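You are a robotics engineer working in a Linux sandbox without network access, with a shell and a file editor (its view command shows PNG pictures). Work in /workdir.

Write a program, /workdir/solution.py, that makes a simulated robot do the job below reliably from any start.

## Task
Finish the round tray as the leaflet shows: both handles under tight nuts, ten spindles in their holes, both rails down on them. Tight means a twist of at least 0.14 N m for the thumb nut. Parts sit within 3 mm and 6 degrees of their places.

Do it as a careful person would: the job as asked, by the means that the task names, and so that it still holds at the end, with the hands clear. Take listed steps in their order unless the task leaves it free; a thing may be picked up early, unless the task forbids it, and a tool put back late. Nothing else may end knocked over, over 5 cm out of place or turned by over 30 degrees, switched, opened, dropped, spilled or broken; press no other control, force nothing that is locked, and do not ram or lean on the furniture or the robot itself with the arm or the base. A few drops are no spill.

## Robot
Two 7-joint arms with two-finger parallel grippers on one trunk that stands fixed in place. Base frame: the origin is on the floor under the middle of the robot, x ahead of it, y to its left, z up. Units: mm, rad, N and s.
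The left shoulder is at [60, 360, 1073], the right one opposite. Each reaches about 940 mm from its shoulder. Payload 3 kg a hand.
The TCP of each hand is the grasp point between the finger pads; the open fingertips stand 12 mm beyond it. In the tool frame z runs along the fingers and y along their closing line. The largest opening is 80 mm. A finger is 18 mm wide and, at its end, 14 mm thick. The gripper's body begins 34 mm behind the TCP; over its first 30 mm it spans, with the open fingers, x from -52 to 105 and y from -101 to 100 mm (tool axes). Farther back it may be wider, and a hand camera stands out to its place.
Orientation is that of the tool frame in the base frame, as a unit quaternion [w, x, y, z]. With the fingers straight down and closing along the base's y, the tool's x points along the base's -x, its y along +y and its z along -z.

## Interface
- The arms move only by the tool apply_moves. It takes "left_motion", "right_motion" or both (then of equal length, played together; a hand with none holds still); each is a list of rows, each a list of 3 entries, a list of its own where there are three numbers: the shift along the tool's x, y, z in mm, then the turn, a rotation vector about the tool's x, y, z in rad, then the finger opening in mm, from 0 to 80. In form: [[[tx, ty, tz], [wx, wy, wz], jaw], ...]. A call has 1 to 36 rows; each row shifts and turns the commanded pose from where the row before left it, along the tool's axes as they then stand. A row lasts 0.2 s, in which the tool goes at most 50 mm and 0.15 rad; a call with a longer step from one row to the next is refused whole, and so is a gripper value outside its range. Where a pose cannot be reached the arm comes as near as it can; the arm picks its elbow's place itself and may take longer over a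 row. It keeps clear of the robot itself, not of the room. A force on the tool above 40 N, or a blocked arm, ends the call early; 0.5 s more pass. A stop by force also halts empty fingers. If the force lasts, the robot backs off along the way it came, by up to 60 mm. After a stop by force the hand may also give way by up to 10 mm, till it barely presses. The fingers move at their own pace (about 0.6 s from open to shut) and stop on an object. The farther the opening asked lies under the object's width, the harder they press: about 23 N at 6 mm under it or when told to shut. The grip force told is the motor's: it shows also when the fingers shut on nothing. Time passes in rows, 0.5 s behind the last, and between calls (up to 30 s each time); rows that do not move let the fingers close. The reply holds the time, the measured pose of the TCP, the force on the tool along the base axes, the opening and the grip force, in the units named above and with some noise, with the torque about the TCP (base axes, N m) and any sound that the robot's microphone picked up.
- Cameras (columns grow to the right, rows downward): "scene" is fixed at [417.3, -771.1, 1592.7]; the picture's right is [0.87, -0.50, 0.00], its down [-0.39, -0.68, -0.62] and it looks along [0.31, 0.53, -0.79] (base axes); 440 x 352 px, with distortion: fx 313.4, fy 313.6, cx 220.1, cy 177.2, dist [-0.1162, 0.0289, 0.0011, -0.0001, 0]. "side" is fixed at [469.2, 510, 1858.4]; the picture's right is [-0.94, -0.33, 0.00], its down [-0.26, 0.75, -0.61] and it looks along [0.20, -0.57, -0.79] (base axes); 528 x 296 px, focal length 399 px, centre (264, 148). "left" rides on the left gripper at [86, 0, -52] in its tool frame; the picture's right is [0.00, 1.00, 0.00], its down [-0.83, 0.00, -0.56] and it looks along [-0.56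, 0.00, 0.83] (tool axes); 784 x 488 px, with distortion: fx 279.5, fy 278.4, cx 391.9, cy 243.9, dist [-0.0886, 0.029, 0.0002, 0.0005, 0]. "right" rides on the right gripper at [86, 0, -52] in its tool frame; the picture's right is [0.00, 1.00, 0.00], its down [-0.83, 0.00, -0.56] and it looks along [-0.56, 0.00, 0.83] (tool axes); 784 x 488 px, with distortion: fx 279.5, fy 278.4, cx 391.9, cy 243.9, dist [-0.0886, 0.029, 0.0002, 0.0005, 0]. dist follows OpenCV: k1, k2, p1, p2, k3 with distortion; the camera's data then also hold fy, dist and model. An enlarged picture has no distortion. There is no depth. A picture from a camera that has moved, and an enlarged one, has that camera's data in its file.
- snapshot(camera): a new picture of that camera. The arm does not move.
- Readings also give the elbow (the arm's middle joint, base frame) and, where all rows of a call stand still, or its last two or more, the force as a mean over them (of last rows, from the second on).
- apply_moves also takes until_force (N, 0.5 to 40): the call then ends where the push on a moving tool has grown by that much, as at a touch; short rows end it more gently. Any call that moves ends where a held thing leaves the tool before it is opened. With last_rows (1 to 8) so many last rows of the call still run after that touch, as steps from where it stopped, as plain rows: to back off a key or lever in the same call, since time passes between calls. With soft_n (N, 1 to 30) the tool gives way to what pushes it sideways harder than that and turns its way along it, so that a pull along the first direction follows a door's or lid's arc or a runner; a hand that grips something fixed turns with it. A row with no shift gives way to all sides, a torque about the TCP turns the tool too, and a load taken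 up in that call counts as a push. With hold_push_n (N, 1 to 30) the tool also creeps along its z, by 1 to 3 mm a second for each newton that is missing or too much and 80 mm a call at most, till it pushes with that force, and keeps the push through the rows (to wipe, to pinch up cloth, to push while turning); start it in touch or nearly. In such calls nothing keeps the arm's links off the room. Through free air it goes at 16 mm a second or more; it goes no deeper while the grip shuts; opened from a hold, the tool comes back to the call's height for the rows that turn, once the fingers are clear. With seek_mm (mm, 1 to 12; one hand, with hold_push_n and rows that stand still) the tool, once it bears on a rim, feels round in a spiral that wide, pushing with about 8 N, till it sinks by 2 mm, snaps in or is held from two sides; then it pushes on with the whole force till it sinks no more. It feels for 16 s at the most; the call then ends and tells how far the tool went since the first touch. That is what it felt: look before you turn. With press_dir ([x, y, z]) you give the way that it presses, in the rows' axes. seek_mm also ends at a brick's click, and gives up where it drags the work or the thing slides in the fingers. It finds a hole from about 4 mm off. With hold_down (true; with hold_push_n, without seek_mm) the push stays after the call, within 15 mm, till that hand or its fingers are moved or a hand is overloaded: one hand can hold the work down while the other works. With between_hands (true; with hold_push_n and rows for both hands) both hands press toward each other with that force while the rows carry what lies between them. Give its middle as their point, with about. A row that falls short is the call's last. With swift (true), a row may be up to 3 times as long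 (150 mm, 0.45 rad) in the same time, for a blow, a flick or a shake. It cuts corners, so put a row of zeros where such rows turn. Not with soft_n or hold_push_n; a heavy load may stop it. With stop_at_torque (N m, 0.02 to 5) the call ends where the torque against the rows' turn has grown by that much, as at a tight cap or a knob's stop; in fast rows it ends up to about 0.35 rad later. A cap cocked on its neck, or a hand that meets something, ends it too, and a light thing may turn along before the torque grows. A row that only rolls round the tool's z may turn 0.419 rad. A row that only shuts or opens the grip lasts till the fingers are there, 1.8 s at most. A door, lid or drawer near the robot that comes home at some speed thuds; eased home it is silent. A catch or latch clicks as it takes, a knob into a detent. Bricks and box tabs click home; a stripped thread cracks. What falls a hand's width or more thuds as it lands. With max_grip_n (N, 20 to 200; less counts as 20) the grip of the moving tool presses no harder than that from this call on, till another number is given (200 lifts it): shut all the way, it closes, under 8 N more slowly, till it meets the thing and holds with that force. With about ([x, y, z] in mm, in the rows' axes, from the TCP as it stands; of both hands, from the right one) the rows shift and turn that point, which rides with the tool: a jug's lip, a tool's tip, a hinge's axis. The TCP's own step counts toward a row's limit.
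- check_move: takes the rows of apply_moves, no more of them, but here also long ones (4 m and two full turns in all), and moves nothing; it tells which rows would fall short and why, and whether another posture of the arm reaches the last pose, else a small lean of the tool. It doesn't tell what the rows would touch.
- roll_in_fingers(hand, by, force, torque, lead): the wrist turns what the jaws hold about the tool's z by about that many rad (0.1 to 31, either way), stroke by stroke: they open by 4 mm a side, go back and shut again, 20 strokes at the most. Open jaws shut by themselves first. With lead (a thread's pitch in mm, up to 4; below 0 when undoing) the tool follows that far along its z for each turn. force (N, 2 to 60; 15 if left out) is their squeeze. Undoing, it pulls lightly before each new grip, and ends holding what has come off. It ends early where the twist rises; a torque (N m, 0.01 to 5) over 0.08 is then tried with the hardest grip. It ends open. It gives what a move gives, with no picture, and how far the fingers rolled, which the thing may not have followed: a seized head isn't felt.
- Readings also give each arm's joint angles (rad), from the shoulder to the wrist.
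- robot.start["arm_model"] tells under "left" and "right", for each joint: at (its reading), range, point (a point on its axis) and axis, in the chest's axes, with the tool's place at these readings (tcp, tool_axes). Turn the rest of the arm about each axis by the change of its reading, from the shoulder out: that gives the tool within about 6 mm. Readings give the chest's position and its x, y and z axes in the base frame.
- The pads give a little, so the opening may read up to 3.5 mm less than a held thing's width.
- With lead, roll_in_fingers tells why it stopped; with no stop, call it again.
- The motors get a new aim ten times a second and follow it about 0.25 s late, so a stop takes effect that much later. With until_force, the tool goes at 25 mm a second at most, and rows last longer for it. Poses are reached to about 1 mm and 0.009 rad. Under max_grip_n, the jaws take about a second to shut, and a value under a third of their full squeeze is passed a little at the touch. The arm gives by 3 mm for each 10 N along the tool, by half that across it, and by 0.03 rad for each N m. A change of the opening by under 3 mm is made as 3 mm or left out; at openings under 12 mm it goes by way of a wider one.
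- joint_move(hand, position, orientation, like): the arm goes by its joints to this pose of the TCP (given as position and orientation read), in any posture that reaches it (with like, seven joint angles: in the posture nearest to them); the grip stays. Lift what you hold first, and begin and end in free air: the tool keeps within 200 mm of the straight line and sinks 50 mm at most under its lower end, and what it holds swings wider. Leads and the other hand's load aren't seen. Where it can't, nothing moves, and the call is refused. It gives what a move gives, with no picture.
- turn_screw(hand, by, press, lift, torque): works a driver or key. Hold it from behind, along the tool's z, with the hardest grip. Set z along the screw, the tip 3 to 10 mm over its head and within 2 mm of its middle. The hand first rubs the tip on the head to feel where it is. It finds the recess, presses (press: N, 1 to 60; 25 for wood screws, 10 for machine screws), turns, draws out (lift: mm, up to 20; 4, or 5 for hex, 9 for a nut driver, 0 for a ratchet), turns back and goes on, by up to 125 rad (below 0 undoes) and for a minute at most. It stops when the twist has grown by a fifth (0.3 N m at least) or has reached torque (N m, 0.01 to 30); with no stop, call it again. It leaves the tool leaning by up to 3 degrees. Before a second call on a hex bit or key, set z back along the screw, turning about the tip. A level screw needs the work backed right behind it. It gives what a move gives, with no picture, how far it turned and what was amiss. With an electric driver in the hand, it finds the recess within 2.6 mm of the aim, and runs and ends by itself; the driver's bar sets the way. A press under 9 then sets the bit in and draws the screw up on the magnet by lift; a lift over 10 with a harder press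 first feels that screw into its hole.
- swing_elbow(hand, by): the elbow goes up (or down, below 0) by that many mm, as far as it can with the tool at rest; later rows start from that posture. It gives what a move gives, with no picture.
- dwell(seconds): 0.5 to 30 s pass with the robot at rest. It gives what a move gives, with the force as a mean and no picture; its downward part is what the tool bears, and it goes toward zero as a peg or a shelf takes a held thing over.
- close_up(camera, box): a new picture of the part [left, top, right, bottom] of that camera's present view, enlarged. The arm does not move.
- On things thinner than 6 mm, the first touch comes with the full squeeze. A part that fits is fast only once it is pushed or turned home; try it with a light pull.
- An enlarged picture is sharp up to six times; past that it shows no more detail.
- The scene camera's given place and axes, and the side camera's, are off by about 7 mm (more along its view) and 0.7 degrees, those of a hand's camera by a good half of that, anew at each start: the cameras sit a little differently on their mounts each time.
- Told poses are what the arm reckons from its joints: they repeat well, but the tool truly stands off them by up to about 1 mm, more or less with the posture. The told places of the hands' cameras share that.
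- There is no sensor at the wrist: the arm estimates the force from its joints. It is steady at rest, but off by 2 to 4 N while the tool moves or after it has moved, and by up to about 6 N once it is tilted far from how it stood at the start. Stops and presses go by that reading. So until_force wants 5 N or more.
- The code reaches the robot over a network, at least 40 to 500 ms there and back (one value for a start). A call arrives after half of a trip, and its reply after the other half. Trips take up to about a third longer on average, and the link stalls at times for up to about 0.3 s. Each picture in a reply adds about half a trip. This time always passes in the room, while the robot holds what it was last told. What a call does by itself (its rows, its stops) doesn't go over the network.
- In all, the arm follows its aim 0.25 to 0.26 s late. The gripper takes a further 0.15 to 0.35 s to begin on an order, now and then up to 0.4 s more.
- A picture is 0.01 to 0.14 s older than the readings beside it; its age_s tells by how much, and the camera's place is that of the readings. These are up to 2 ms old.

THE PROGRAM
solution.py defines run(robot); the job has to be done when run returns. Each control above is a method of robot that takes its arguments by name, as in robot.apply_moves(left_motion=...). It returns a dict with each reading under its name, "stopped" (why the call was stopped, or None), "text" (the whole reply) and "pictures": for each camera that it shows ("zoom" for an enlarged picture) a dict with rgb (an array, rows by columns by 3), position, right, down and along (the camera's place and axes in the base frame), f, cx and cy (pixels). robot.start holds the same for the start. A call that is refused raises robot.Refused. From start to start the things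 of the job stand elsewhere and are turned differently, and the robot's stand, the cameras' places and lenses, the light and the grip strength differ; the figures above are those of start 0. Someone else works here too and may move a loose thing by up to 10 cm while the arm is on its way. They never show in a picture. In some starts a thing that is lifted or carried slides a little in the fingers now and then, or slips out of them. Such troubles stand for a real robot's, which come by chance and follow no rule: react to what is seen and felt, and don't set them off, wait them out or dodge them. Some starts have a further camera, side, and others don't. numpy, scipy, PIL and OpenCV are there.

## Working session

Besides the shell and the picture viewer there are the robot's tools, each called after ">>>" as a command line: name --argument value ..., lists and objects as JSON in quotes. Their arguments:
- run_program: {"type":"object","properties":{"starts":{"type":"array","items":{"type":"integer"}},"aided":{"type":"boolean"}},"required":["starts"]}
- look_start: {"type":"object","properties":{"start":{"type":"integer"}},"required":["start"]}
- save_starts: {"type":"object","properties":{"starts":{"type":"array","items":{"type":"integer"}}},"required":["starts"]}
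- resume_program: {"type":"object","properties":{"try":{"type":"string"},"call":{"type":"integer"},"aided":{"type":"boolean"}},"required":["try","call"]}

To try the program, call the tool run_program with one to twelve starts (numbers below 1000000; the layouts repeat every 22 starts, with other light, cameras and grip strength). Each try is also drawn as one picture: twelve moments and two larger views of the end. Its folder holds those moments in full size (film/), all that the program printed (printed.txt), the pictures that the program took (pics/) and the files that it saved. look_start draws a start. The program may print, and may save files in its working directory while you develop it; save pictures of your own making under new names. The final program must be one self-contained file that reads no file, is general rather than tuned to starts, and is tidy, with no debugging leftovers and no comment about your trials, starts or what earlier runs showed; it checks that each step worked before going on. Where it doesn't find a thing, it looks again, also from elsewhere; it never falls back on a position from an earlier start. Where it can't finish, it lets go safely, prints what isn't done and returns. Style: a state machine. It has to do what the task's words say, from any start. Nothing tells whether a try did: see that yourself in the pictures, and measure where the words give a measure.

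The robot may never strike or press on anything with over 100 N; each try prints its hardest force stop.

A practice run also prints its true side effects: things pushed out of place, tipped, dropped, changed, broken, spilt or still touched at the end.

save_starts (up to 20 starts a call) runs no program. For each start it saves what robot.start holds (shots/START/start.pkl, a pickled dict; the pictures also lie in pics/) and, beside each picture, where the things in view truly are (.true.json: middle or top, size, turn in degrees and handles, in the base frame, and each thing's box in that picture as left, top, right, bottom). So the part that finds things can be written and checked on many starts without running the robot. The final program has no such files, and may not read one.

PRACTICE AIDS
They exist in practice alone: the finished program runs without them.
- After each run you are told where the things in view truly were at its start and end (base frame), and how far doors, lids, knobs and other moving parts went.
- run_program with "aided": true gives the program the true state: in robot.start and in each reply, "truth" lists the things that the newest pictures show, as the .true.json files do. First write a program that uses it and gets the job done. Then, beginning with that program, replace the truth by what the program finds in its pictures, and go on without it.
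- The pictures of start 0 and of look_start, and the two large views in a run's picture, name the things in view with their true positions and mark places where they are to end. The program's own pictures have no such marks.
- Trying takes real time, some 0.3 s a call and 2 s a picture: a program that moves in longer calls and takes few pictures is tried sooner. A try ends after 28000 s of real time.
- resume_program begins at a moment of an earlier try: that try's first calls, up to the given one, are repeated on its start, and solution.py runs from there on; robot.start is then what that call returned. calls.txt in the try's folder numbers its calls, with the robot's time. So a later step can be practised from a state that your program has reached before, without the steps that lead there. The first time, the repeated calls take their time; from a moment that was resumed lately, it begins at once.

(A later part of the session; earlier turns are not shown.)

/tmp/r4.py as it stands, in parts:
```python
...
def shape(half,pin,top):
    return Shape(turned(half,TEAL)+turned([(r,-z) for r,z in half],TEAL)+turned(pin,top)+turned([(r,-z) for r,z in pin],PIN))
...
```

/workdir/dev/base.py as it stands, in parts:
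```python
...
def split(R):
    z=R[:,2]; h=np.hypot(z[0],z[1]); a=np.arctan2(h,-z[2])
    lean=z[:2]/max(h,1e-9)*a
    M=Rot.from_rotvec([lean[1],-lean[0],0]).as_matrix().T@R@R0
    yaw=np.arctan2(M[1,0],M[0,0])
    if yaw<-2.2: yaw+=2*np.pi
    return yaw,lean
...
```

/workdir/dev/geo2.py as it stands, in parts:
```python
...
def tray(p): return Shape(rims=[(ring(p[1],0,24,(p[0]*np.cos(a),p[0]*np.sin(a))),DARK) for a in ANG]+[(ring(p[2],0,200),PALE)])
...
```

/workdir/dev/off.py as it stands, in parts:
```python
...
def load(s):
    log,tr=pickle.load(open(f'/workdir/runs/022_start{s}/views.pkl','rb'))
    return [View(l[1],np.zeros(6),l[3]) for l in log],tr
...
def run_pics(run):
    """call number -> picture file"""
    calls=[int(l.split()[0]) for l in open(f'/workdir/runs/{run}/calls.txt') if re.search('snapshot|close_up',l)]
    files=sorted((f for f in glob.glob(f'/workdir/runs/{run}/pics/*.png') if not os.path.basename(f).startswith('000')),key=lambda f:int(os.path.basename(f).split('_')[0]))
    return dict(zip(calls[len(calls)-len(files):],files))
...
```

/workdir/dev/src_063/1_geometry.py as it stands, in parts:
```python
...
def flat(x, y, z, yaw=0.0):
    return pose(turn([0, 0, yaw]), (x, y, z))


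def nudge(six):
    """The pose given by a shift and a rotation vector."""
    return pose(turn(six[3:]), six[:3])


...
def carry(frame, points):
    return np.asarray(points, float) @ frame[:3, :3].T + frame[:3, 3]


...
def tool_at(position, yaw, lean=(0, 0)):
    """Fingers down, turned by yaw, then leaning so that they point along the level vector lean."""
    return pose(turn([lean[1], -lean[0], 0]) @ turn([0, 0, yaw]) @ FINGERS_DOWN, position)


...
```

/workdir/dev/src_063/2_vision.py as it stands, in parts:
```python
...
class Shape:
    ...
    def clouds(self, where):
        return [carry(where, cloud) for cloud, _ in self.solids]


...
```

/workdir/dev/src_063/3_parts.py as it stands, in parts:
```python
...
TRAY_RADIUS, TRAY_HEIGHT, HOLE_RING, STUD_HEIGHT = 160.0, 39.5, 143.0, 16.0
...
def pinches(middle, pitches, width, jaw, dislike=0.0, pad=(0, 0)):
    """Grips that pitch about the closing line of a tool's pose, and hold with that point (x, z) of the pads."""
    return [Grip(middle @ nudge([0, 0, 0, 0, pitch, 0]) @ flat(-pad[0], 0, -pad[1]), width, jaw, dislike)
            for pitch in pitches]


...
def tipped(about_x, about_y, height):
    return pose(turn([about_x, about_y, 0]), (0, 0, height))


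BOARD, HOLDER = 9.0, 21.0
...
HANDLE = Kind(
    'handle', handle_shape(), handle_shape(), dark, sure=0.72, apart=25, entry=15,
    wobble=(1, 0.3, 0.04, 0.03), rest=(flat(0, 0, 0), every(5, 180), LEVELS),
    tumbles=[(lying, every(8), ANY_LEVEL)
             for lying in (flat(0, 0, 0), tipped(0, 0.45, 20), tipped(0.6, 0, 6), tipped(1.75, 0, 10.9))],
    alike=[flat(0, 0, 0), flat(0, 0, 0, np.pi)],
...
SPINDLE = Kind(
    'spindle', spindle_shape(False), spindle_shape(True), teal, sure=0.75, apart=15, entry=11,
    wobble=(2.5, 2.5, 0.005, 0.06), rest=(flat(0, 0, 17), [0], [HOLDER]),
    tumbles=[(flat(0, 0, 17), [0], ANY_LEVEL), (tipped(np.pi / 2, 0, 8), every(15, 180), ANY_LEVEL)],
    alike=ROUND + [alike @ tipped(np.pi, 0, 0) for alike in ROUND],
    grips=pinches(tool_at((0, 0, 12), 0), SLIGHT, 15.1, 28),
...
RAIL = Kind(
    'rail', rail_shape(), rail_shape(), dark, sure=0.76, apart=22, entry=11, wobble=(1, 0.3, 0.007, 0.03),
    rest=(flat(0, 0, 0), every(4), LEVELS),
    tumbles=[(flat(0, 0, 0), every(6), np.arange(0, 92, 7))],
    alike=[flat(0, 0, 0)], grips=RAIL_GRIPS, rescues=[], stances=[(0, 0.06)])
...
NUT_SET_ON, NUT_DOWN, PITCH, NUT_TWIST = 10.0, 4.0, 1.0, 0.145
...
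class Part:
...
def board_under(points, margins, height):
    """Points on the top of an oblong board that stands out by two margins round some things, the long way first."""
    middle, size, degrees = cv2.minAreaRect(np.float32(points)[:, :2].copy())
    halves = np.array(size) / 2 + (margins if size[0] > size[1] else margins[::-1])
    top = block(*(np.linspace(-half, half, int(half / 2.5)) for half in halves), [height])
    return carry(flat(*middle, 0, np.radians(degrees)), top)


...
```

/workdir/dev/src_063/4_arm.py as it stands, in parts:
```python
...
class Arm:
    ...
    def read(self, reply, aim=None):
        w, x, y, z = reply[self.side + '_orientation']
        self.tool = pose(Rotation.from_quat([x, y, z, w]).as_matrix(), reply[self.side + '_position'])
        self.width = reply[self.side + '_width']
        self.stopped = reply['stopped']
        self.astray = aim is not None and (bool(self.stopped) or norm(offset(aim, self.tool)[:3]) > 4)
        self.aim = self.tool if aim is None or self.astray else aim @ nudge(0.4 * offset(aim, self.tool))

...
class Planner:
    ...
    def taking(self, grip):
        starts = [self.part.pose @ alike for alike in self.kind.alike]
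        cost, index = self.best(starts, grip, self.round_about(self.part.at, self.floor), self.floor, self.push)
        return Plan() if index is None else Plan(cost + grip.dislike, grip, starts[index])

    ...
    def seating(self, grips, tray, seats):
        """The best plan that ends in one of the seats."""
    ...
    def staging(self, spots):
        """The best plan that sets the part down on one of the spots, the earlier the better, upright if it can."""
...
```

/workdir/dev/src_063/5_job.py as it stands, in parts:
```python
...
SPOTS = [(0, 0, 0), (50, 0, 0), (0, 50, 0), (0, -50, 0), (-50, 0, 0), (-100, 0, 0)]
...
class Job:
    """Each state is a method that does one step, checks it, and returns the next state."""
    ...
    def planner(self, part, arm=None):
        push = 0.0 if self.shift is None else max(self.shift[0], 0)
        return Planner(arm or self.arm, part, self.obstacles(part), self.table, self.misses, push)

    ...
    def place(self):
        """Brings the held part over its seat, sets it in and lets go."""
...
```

View /tmp/a.png

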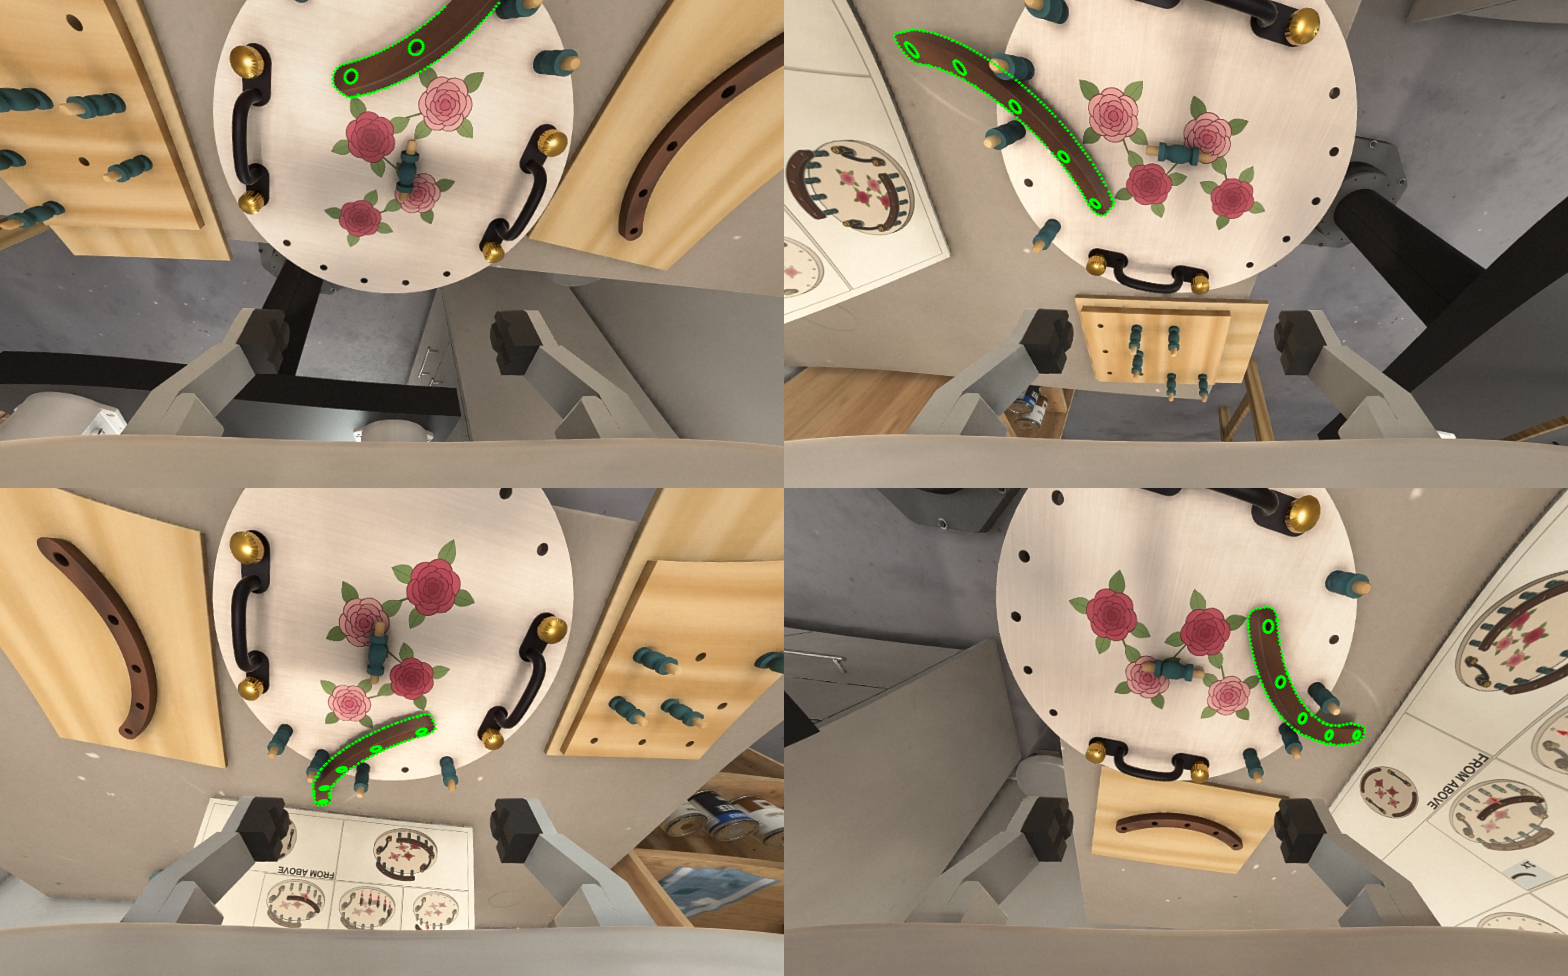

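```bash
cd /workdir; cat > /tmp/q106b.py <<'EOF'
exec(open('/workdir/dev/off.py').read())
class Rb: start=pickle.load(open('/workdir/shots/1/start.pkl','rb'))
J=Job(Rb); J.tray,fl,where,J.home=pickle.load(open('/tmp/q106.pkl','rb'))
for s in J.seats[2:6]: s.place[2,3]=NUT_DOWN
for s,f in zip(J.seats,fl): s.filled=s.done=f
other=Part(RAIL,flat(729.9,-543,729.2,np.pi/2)); part=Part(RAIL,where)
J.loose=[other,part,Part(SPINDLE,flat(680,-280,J.tray[2,3]+8)@tipped(0,np.pi/2,0))]
pts=np.vstack([c for p in (other,Part(RAIL,flat(735,-491,729.2,np.pi/2)),Part(HANDLE,flat(734,-617,729.2,-.1)),Part(HANDLE,flat(728,-662,729.2,-.1))) for c in p.kind.shape.clouds(p.pose)])
J.board=board_under(pts,(30,13),J.table+BOARD); print(J.board.mean(0))
pl=J.planner(part); spots=J.board.mean(0)+np.array(SPOTS[:5])*1.3
print('staging',pl.staging(spots).cost)
def grips(angles,pitches,rolls=(0,)):
    return [(a,side,p,r,pinches(tool_at((HOLE_RING*(np.cos(np.radians(a))-1),side*HOLE_RING*np.sin(np.radians(a)),15.5),side*(np.radians(a)+np.pi/2))@nudge([0,0,0,r,0,0]),[p],20.2,32,3)[0]) for a in angles for side in (1,-1) for p in pitches for r in rolls]
G=grips((-40,-30,-20,-10,0,10,20,30,40),np.arange(-5,6)*.18)
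for a,side,p,r,g in G:
    c=pl.taking(g).cost
    if c<np.inf:
        RAIL.grips,RAIL.rescues=[g],[]
        t=time.time(); print(a,side,round(p,2),round(c,1),'staging',round(pl.staging(spots).cost,1),'tray',round(pl.staging(carry(J.tray,SPOTS)).cost,1),'seating',round(pl.seating([g],J.tray,[J.seats[11]]).cost,1))
EOF
python3 /tmp/q106b.py; grep -n -A14 "def rail_shape" dev/src/3_parts.py
```

```text
[ 730.16 -576.51  728.89]
staging inf
20 1 -0.54 8.2 staging inf tray inf seating inf
38:def rail_shape():
39-    """From under its middle hole, with x out of the bend."""
40-    def at(angle, radius=HOLE_RING):
41-        return radius * np.cos(angle) - HOLE_RING, radius * np.sin(angle)
42-
43-    angles = np.radians(np.linspace(-42, 42, 17))
44-    cuts = [np.array([(*at(a, HOLE_RING + w), z) for w in (-9.9, 9.9) for z in (0.7, 13.3)]) for a in angles]
45-    solids = [(np.vstack(pair), DARK) for pair in zip(cuts, cuts[1:])]
46-    solids += [(np.vstack([ring(9.9, z, 32, at(a)) for z in (0.7, 13.3)]), DARK) for a in angles[[0, -1]]]
47-    return Shape(solids, [(ring(4.7, 13.5, 24, at(a)), DARK) for a in ROW])
48-
49-
50-def nut_shape():
51-    """From its underside, along z."""
52-    return Shape(turned([(7.3, 0), (7, 2), (7, 4.5), (10.2, 7.5), (10.2, 17.3), (7, 20), (1, 21)], BRASS))
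```

```bash
cd /workdir; python3 - <<'EOF'
exec(open('/workdir/dev/off.py').read())
rows=[]
for run,cs in (('063_start106',(661,665,667,671)),('063_start106',(1022,1026,1028,1032)),('063_start110',(646,650,652,656)),('063_start114',(645,649,651,655))):
    P=run_pics(run); ims=[]
    ks=[c for c in sorted(P) if c<=cs[-1] and 'zoom' not in P[c]][-3:]
    for c in ks:
        i=cv2.imread(P[c])[290:450,320:520]; i=cv2.resize(i,None,fx=2.5,fy=2.0,interpolation=cv2.INTER_CUBIC); cv2.putText(i,f'{run[9:]} #{c}',(3,16),0,0.55,(0,0,255),2); ims.append(i)
    rows.append(np.hstack(ims))
cv2.imwrite('/tmp/a.png',np.vstack(rows))
EOF
```

```text
(no output)
```

View /tmp/a.png

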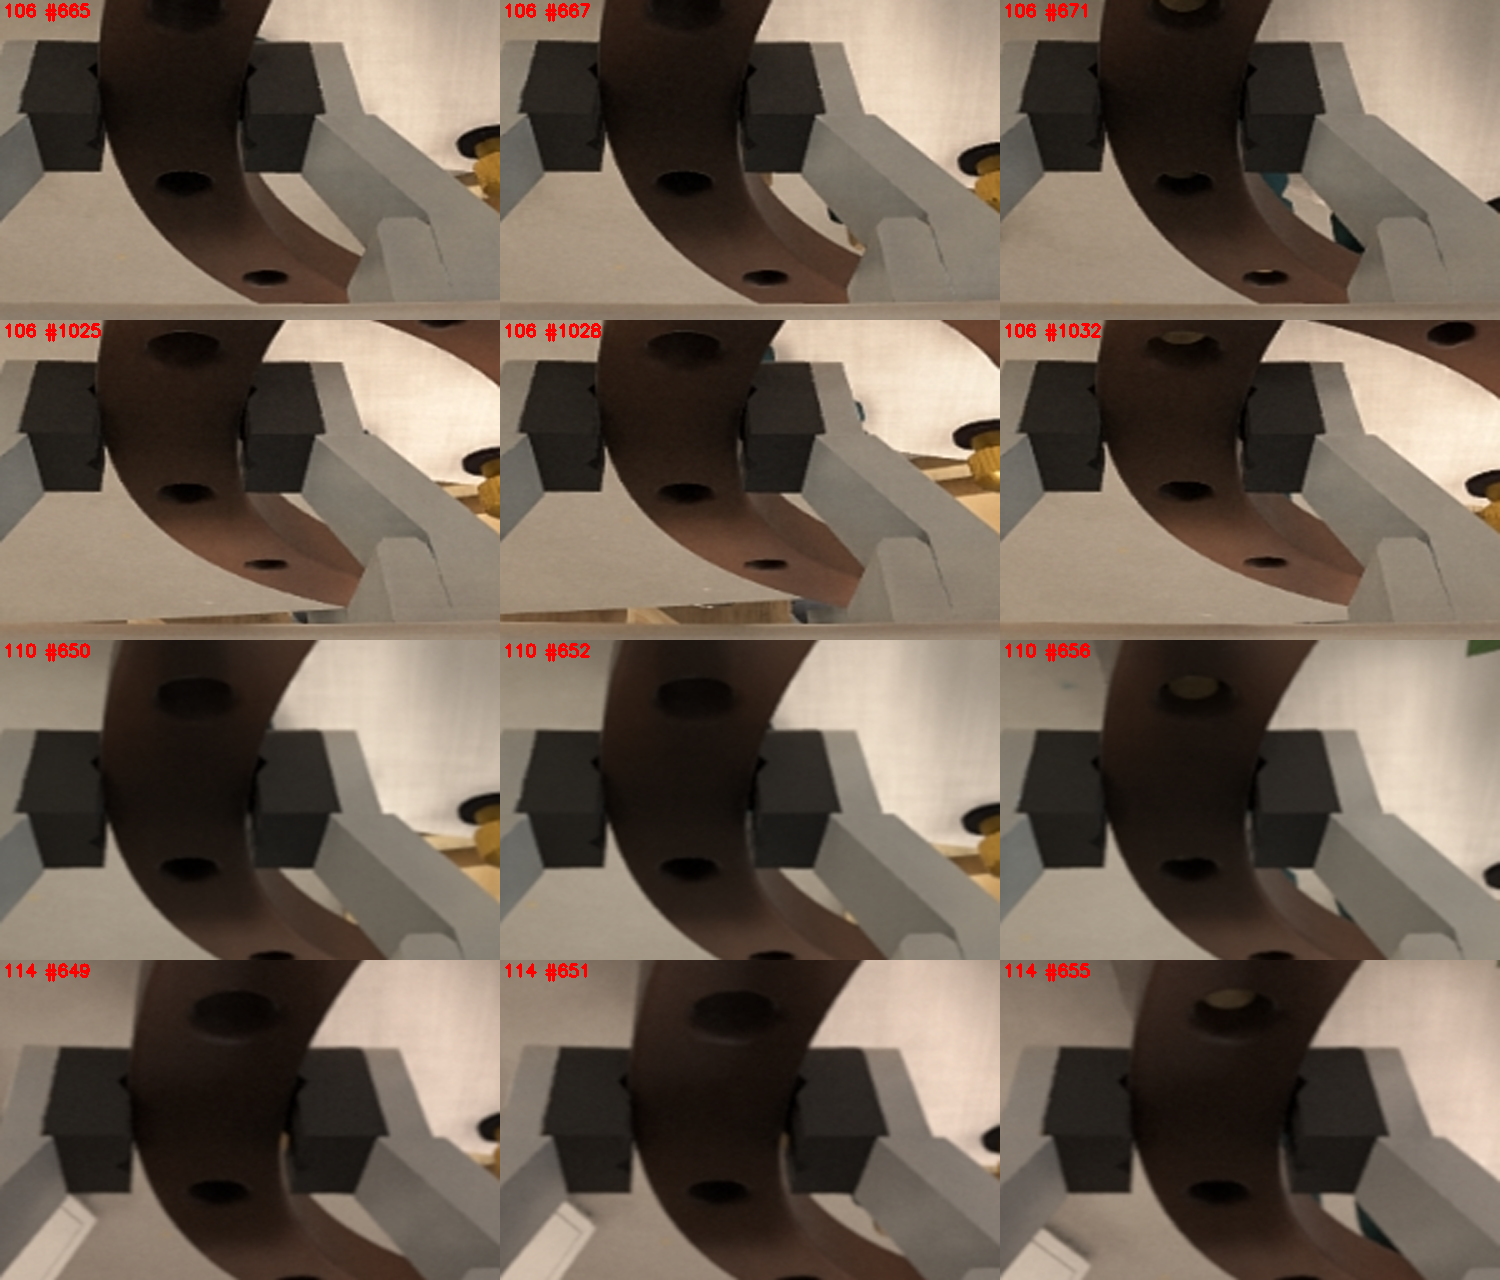

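```bash
cd /workdir; ls runs/063_start112 runs/063_start112/film | head -40; python3 - <<'EOF'
import cv2,numpy as np
ims=[]
for s in (103,104,105,107,108,109,110,111,112,113,114):
    import glob,os
    fs=sorted(glob.glob(f'/workdir/runs/063_start{s}/pics/*_right.png'),key=lambda f:int(os.path.basename(f).split('_')[0]))
    i=cv2.imread(fs[-2])[0:400,150:634]; i=cv2.resize(i,(400,330),interpolation=cv2.INTER_AREA); cv2.putText(i,str(s),(3,18),0,0.6,(0,0,255),2); ims.append(i)
ims.append(0*ims[0])
cv2.imwrite('/tmp/a.png',np.vstack([np.hstack(ims[k:k+4]) for k in (0,4,8)]))
# true end poses as told after the run: tray (x,y,turn), far rail, near rail, two handles
T={103:((768,-264,-93),(893,-269,-93),(644,-258,88),(774,-142,87),(763,-384,-93)),
104:((746,-290,-91),(871,-291,-91),(622,-289,90),(747,-168,89),(746,-411,-90)),
105:((751,-259,-95),(875,-269,-95),(626,-249,85),(761,-138,85),(742,-380,-95)),
107:((763,-275,-92),(887,-278,-91),(639,-271,88),(768,-153,88),(760,-396,-91)),
108:((764,-265,-91),(888,-266,-91),(639,-264,89),(766,-144,89),(762,-387,-91)),
109:((768,-279,-87),(892,-272,-87),(643,-285,93),(763,-158,93),(774,-400,-88)),
110:((758,-266,-88),(882,-262,-88),(634,-269,92),(755,-144,92),(763,-387,-88)),
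111:((752,-261,-98),(875,-278,-98),(628,-243,82),(769,-140,81),(735,-381,-98)),
112:((750,-281,-92),(875,-285,-92),(626,-277,88),(754,-160,88),(746,-403,-92)),
113:((762,-266,-91),(887,-269,-91),(638,-263,89),(766,-145,89),(759,-387,-91)),
114:((760,-263,-97),(883,-279,-97),(636,-249,83),(775,-143,83),(745,-384,-97))}
L=[]
for s,(t,*p) in T.items():
    a=np.radians(t[2]+90); R=np.array([[np.cos(a),np.sin(a)],[-np.sin(a),np.cos(a)]])
    L.append([(*(R@(np.array(q[:2])-t[:2])),(q[2]-t[2]+90)%180-90) for q in p])
L=np.array(L); print(np.median(L,0).round(1)); print('largest deviation',abs(L-np.median(L,0)).max((0,1)).round(1))
EOF
```

```text
runs/063_start112:
calls.txt
film
film.png
pics
printed.txt
solution.py

runs/063_start112/film:
00_0s.png
01_48s.png
02_128s.png
03_187s.png
04_315s.png
05_449s.png
06_703s.png
07_988s.png
08_1216s.png
09_1423s.png
10_1753s.png
11_2037s.png
[[ 124.2    0.5    0. ]
 [-124.1   -0.3    0. ]
 [  -0.   121.4    0. ]
 [   0.3 -121.1    0. ]]
largest deviation [1.9 1.7 1. ]
```

View /tmp/a.png

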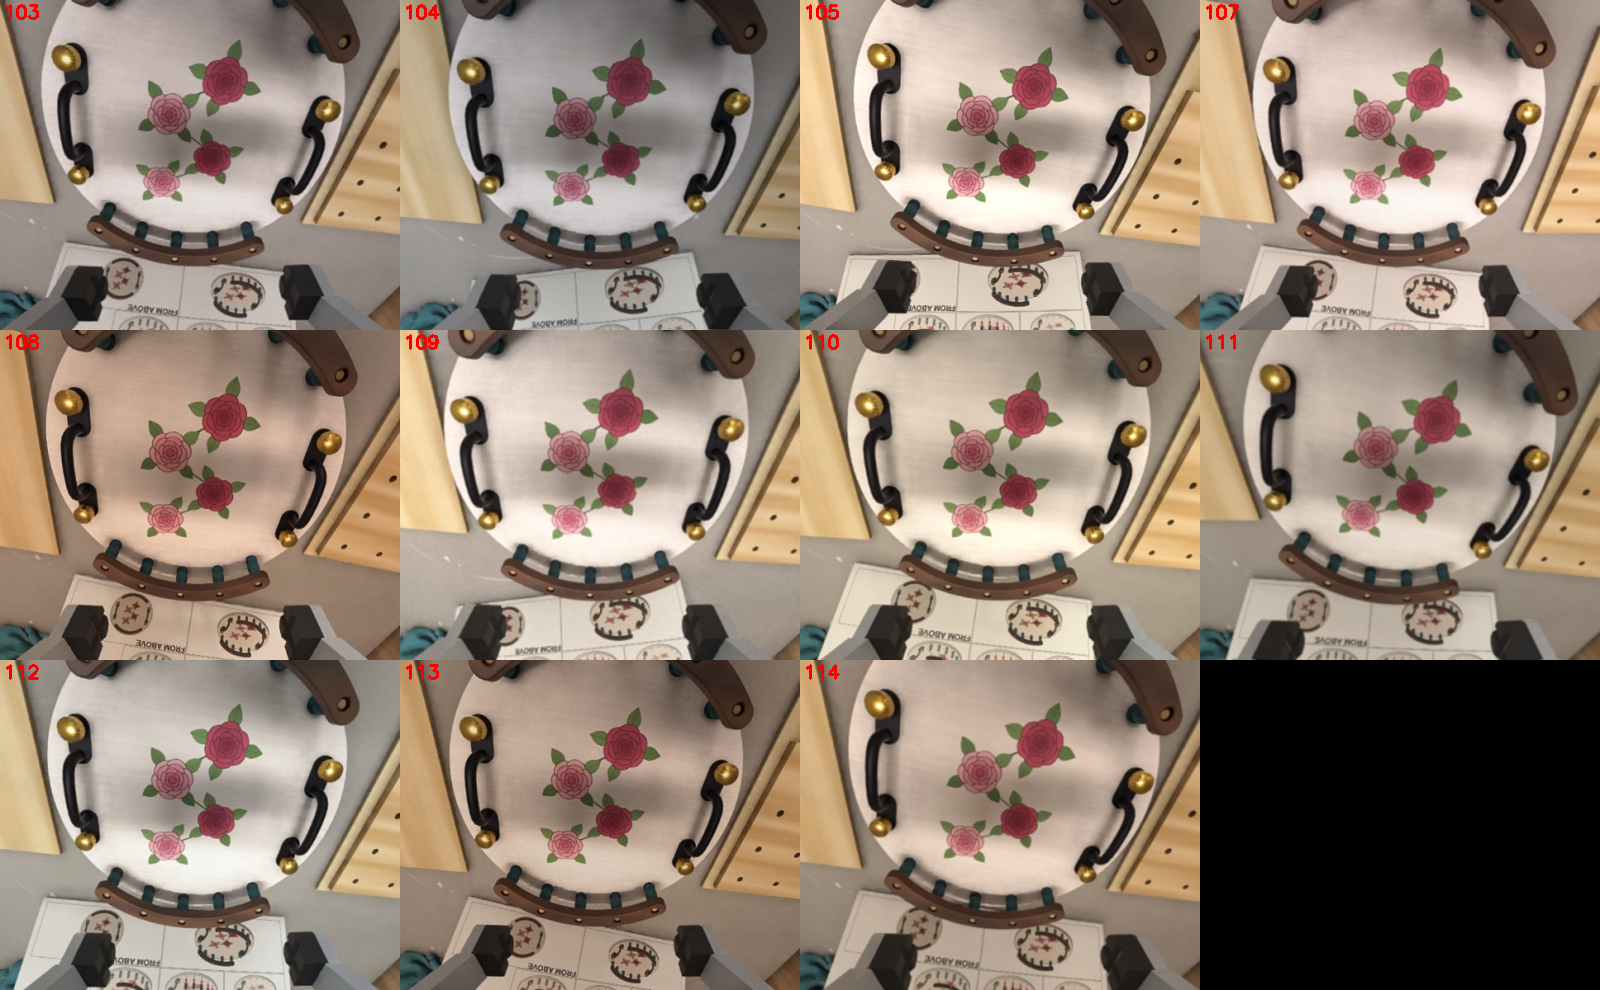

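```bash
cd /workdir; md5sum solution.py dev/final_063.py; sed -n 1,22p solution.py; grep -n -i -E "open\(|pickle|truth|debug|start [0-9]|trial|TODO|print\(" solution.py; awk 'length>120' solution.py | wc -l
```

```text
553974ed84c4d77d377f89bef7902572  solution.py
553974ed84c4d77d377f89bef7902572  dev/final_063.py
"""Finishes the round tray in the leaflet's order: handles, nuts, far spindles and rail, near spindles and rail.

The right arm does the work and sees with its hand camera; the left one only fetches what has rolled to its side.
Poses are 4 x 4 matrices in the base frame unless said otherwise. Units are mm, rad and N.
"""
from copy import copy
from dataclasses import dataclass
from enum import Enum, auto
from functools import cache
from itertools import islice, product

import cv2
import numpy as np
from numpy.linalg import inv, norm
from scipy.spatial.transform import Rotation

# ---------------------------------------------------------------- geometry

SHOULDER = np.array([60.0, -360.0, 1073.0])
FINGERS_DOWN = np.diag([-1.0, 1.0, -1.0])
UP = np.array([0.0, 0.0, 1.0])

868:            print(f'The robot refused a call: {refusal}')
1649:        print('Not done: ' + ', '.join(undone) + '.' if undone else 'The tray is finished.')
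0
```

```bash
cd /workdir; python3 - <<'EOF'
exec(open('/workdir/dev/off.py').read())
rows=[]
for s,c0 in ((104,686),(104,850),(105,65),(107,699),(107,735),(109,309),(112,408),(112,773),(112,809),(112,963),(112,991),(113,188)):
    P=run_pics(f'063_start{s}'); cs=[c for c in sorted(P) if 'zoom' not in P[c]]; k=cs.index(c0)
    ims=[]
    for c in (cs[k-2],cs[k-1],cs[k],cs[k+1],cs[k+3],cs[k+5]):
        i=cv2.resize(cv2.imread(P[c]),(266,166),interpolation=cv2.INTER_AREA); cv2.putText(i,f'{s} #{c}',(3,14),0,0.45,(0,0,255),1); ims.append(i)
    rows.append(np.hstack(ims))
cv2.imwrite('/tmp/a.png',np.vstack(rows[:6])); cv2.imwrite('/tmp/b.png',np.vstack(rows[6:]))
EOF
```

```text
(no output)
```

View /tmp/a.png

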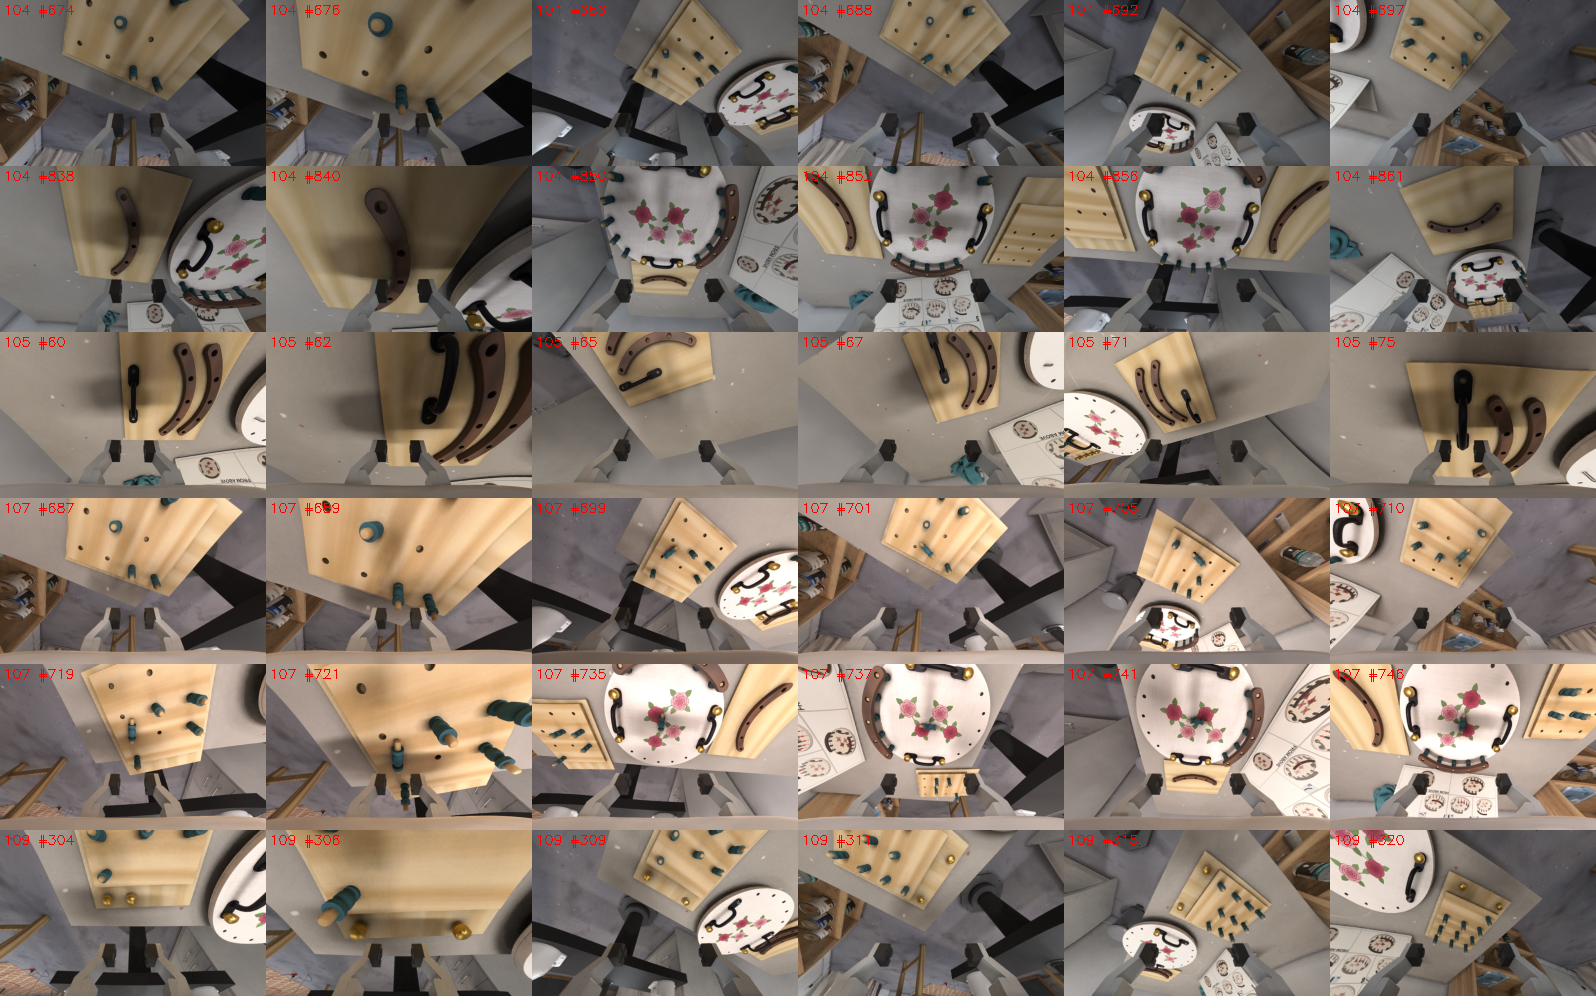

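View /tmp/b.png

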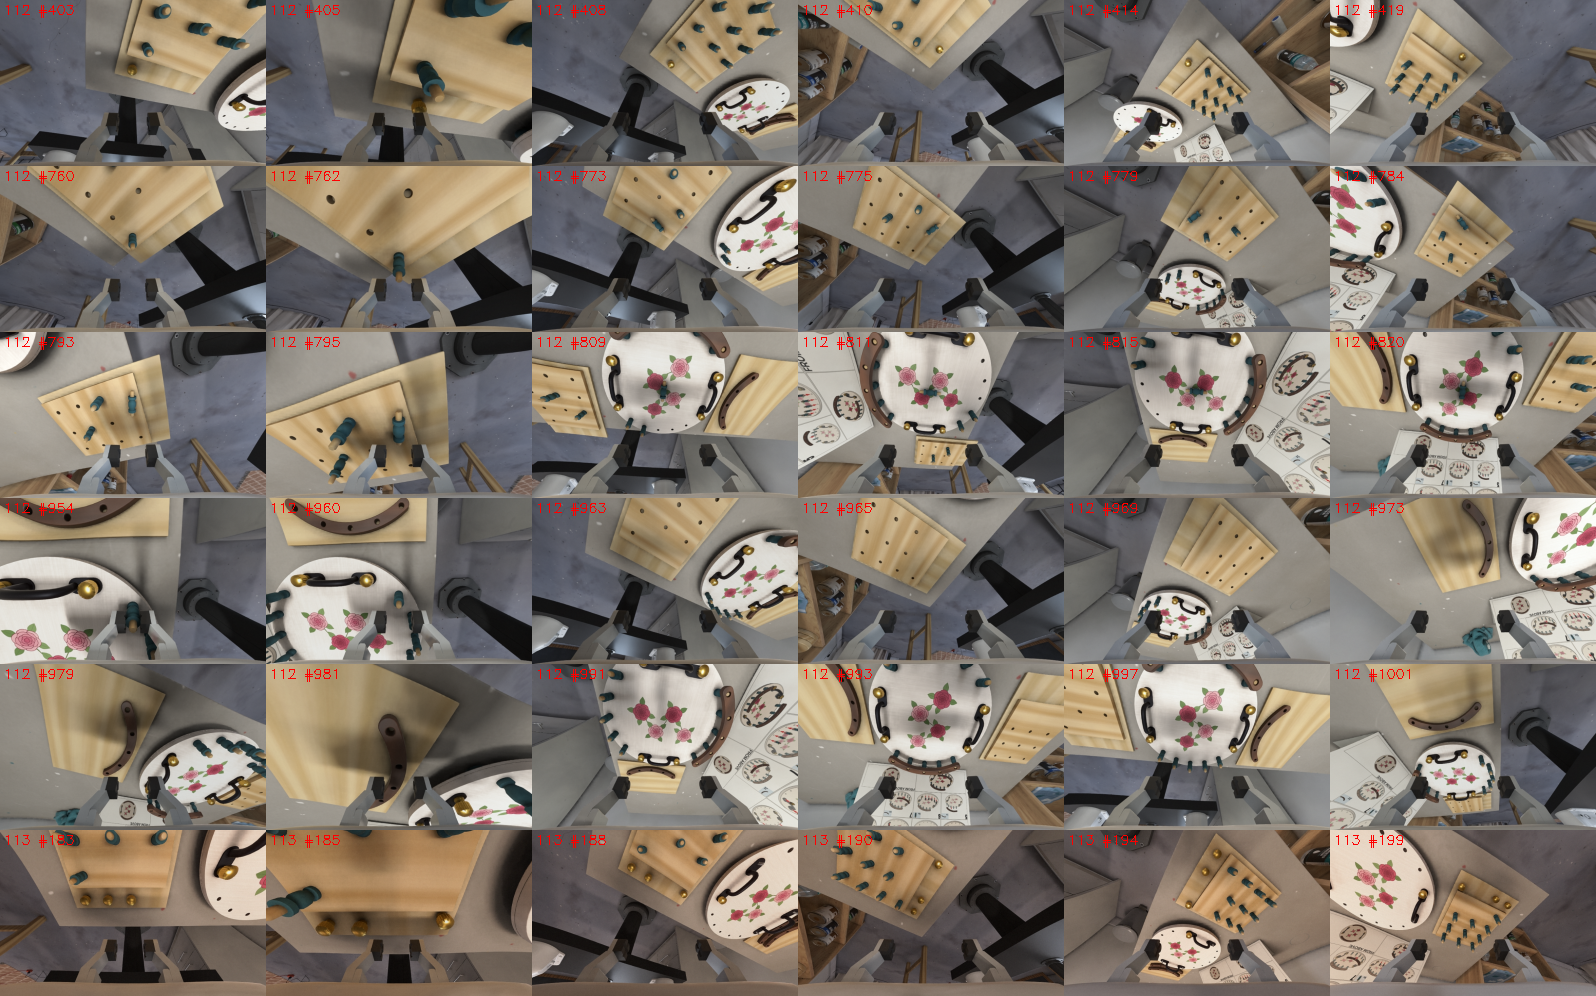

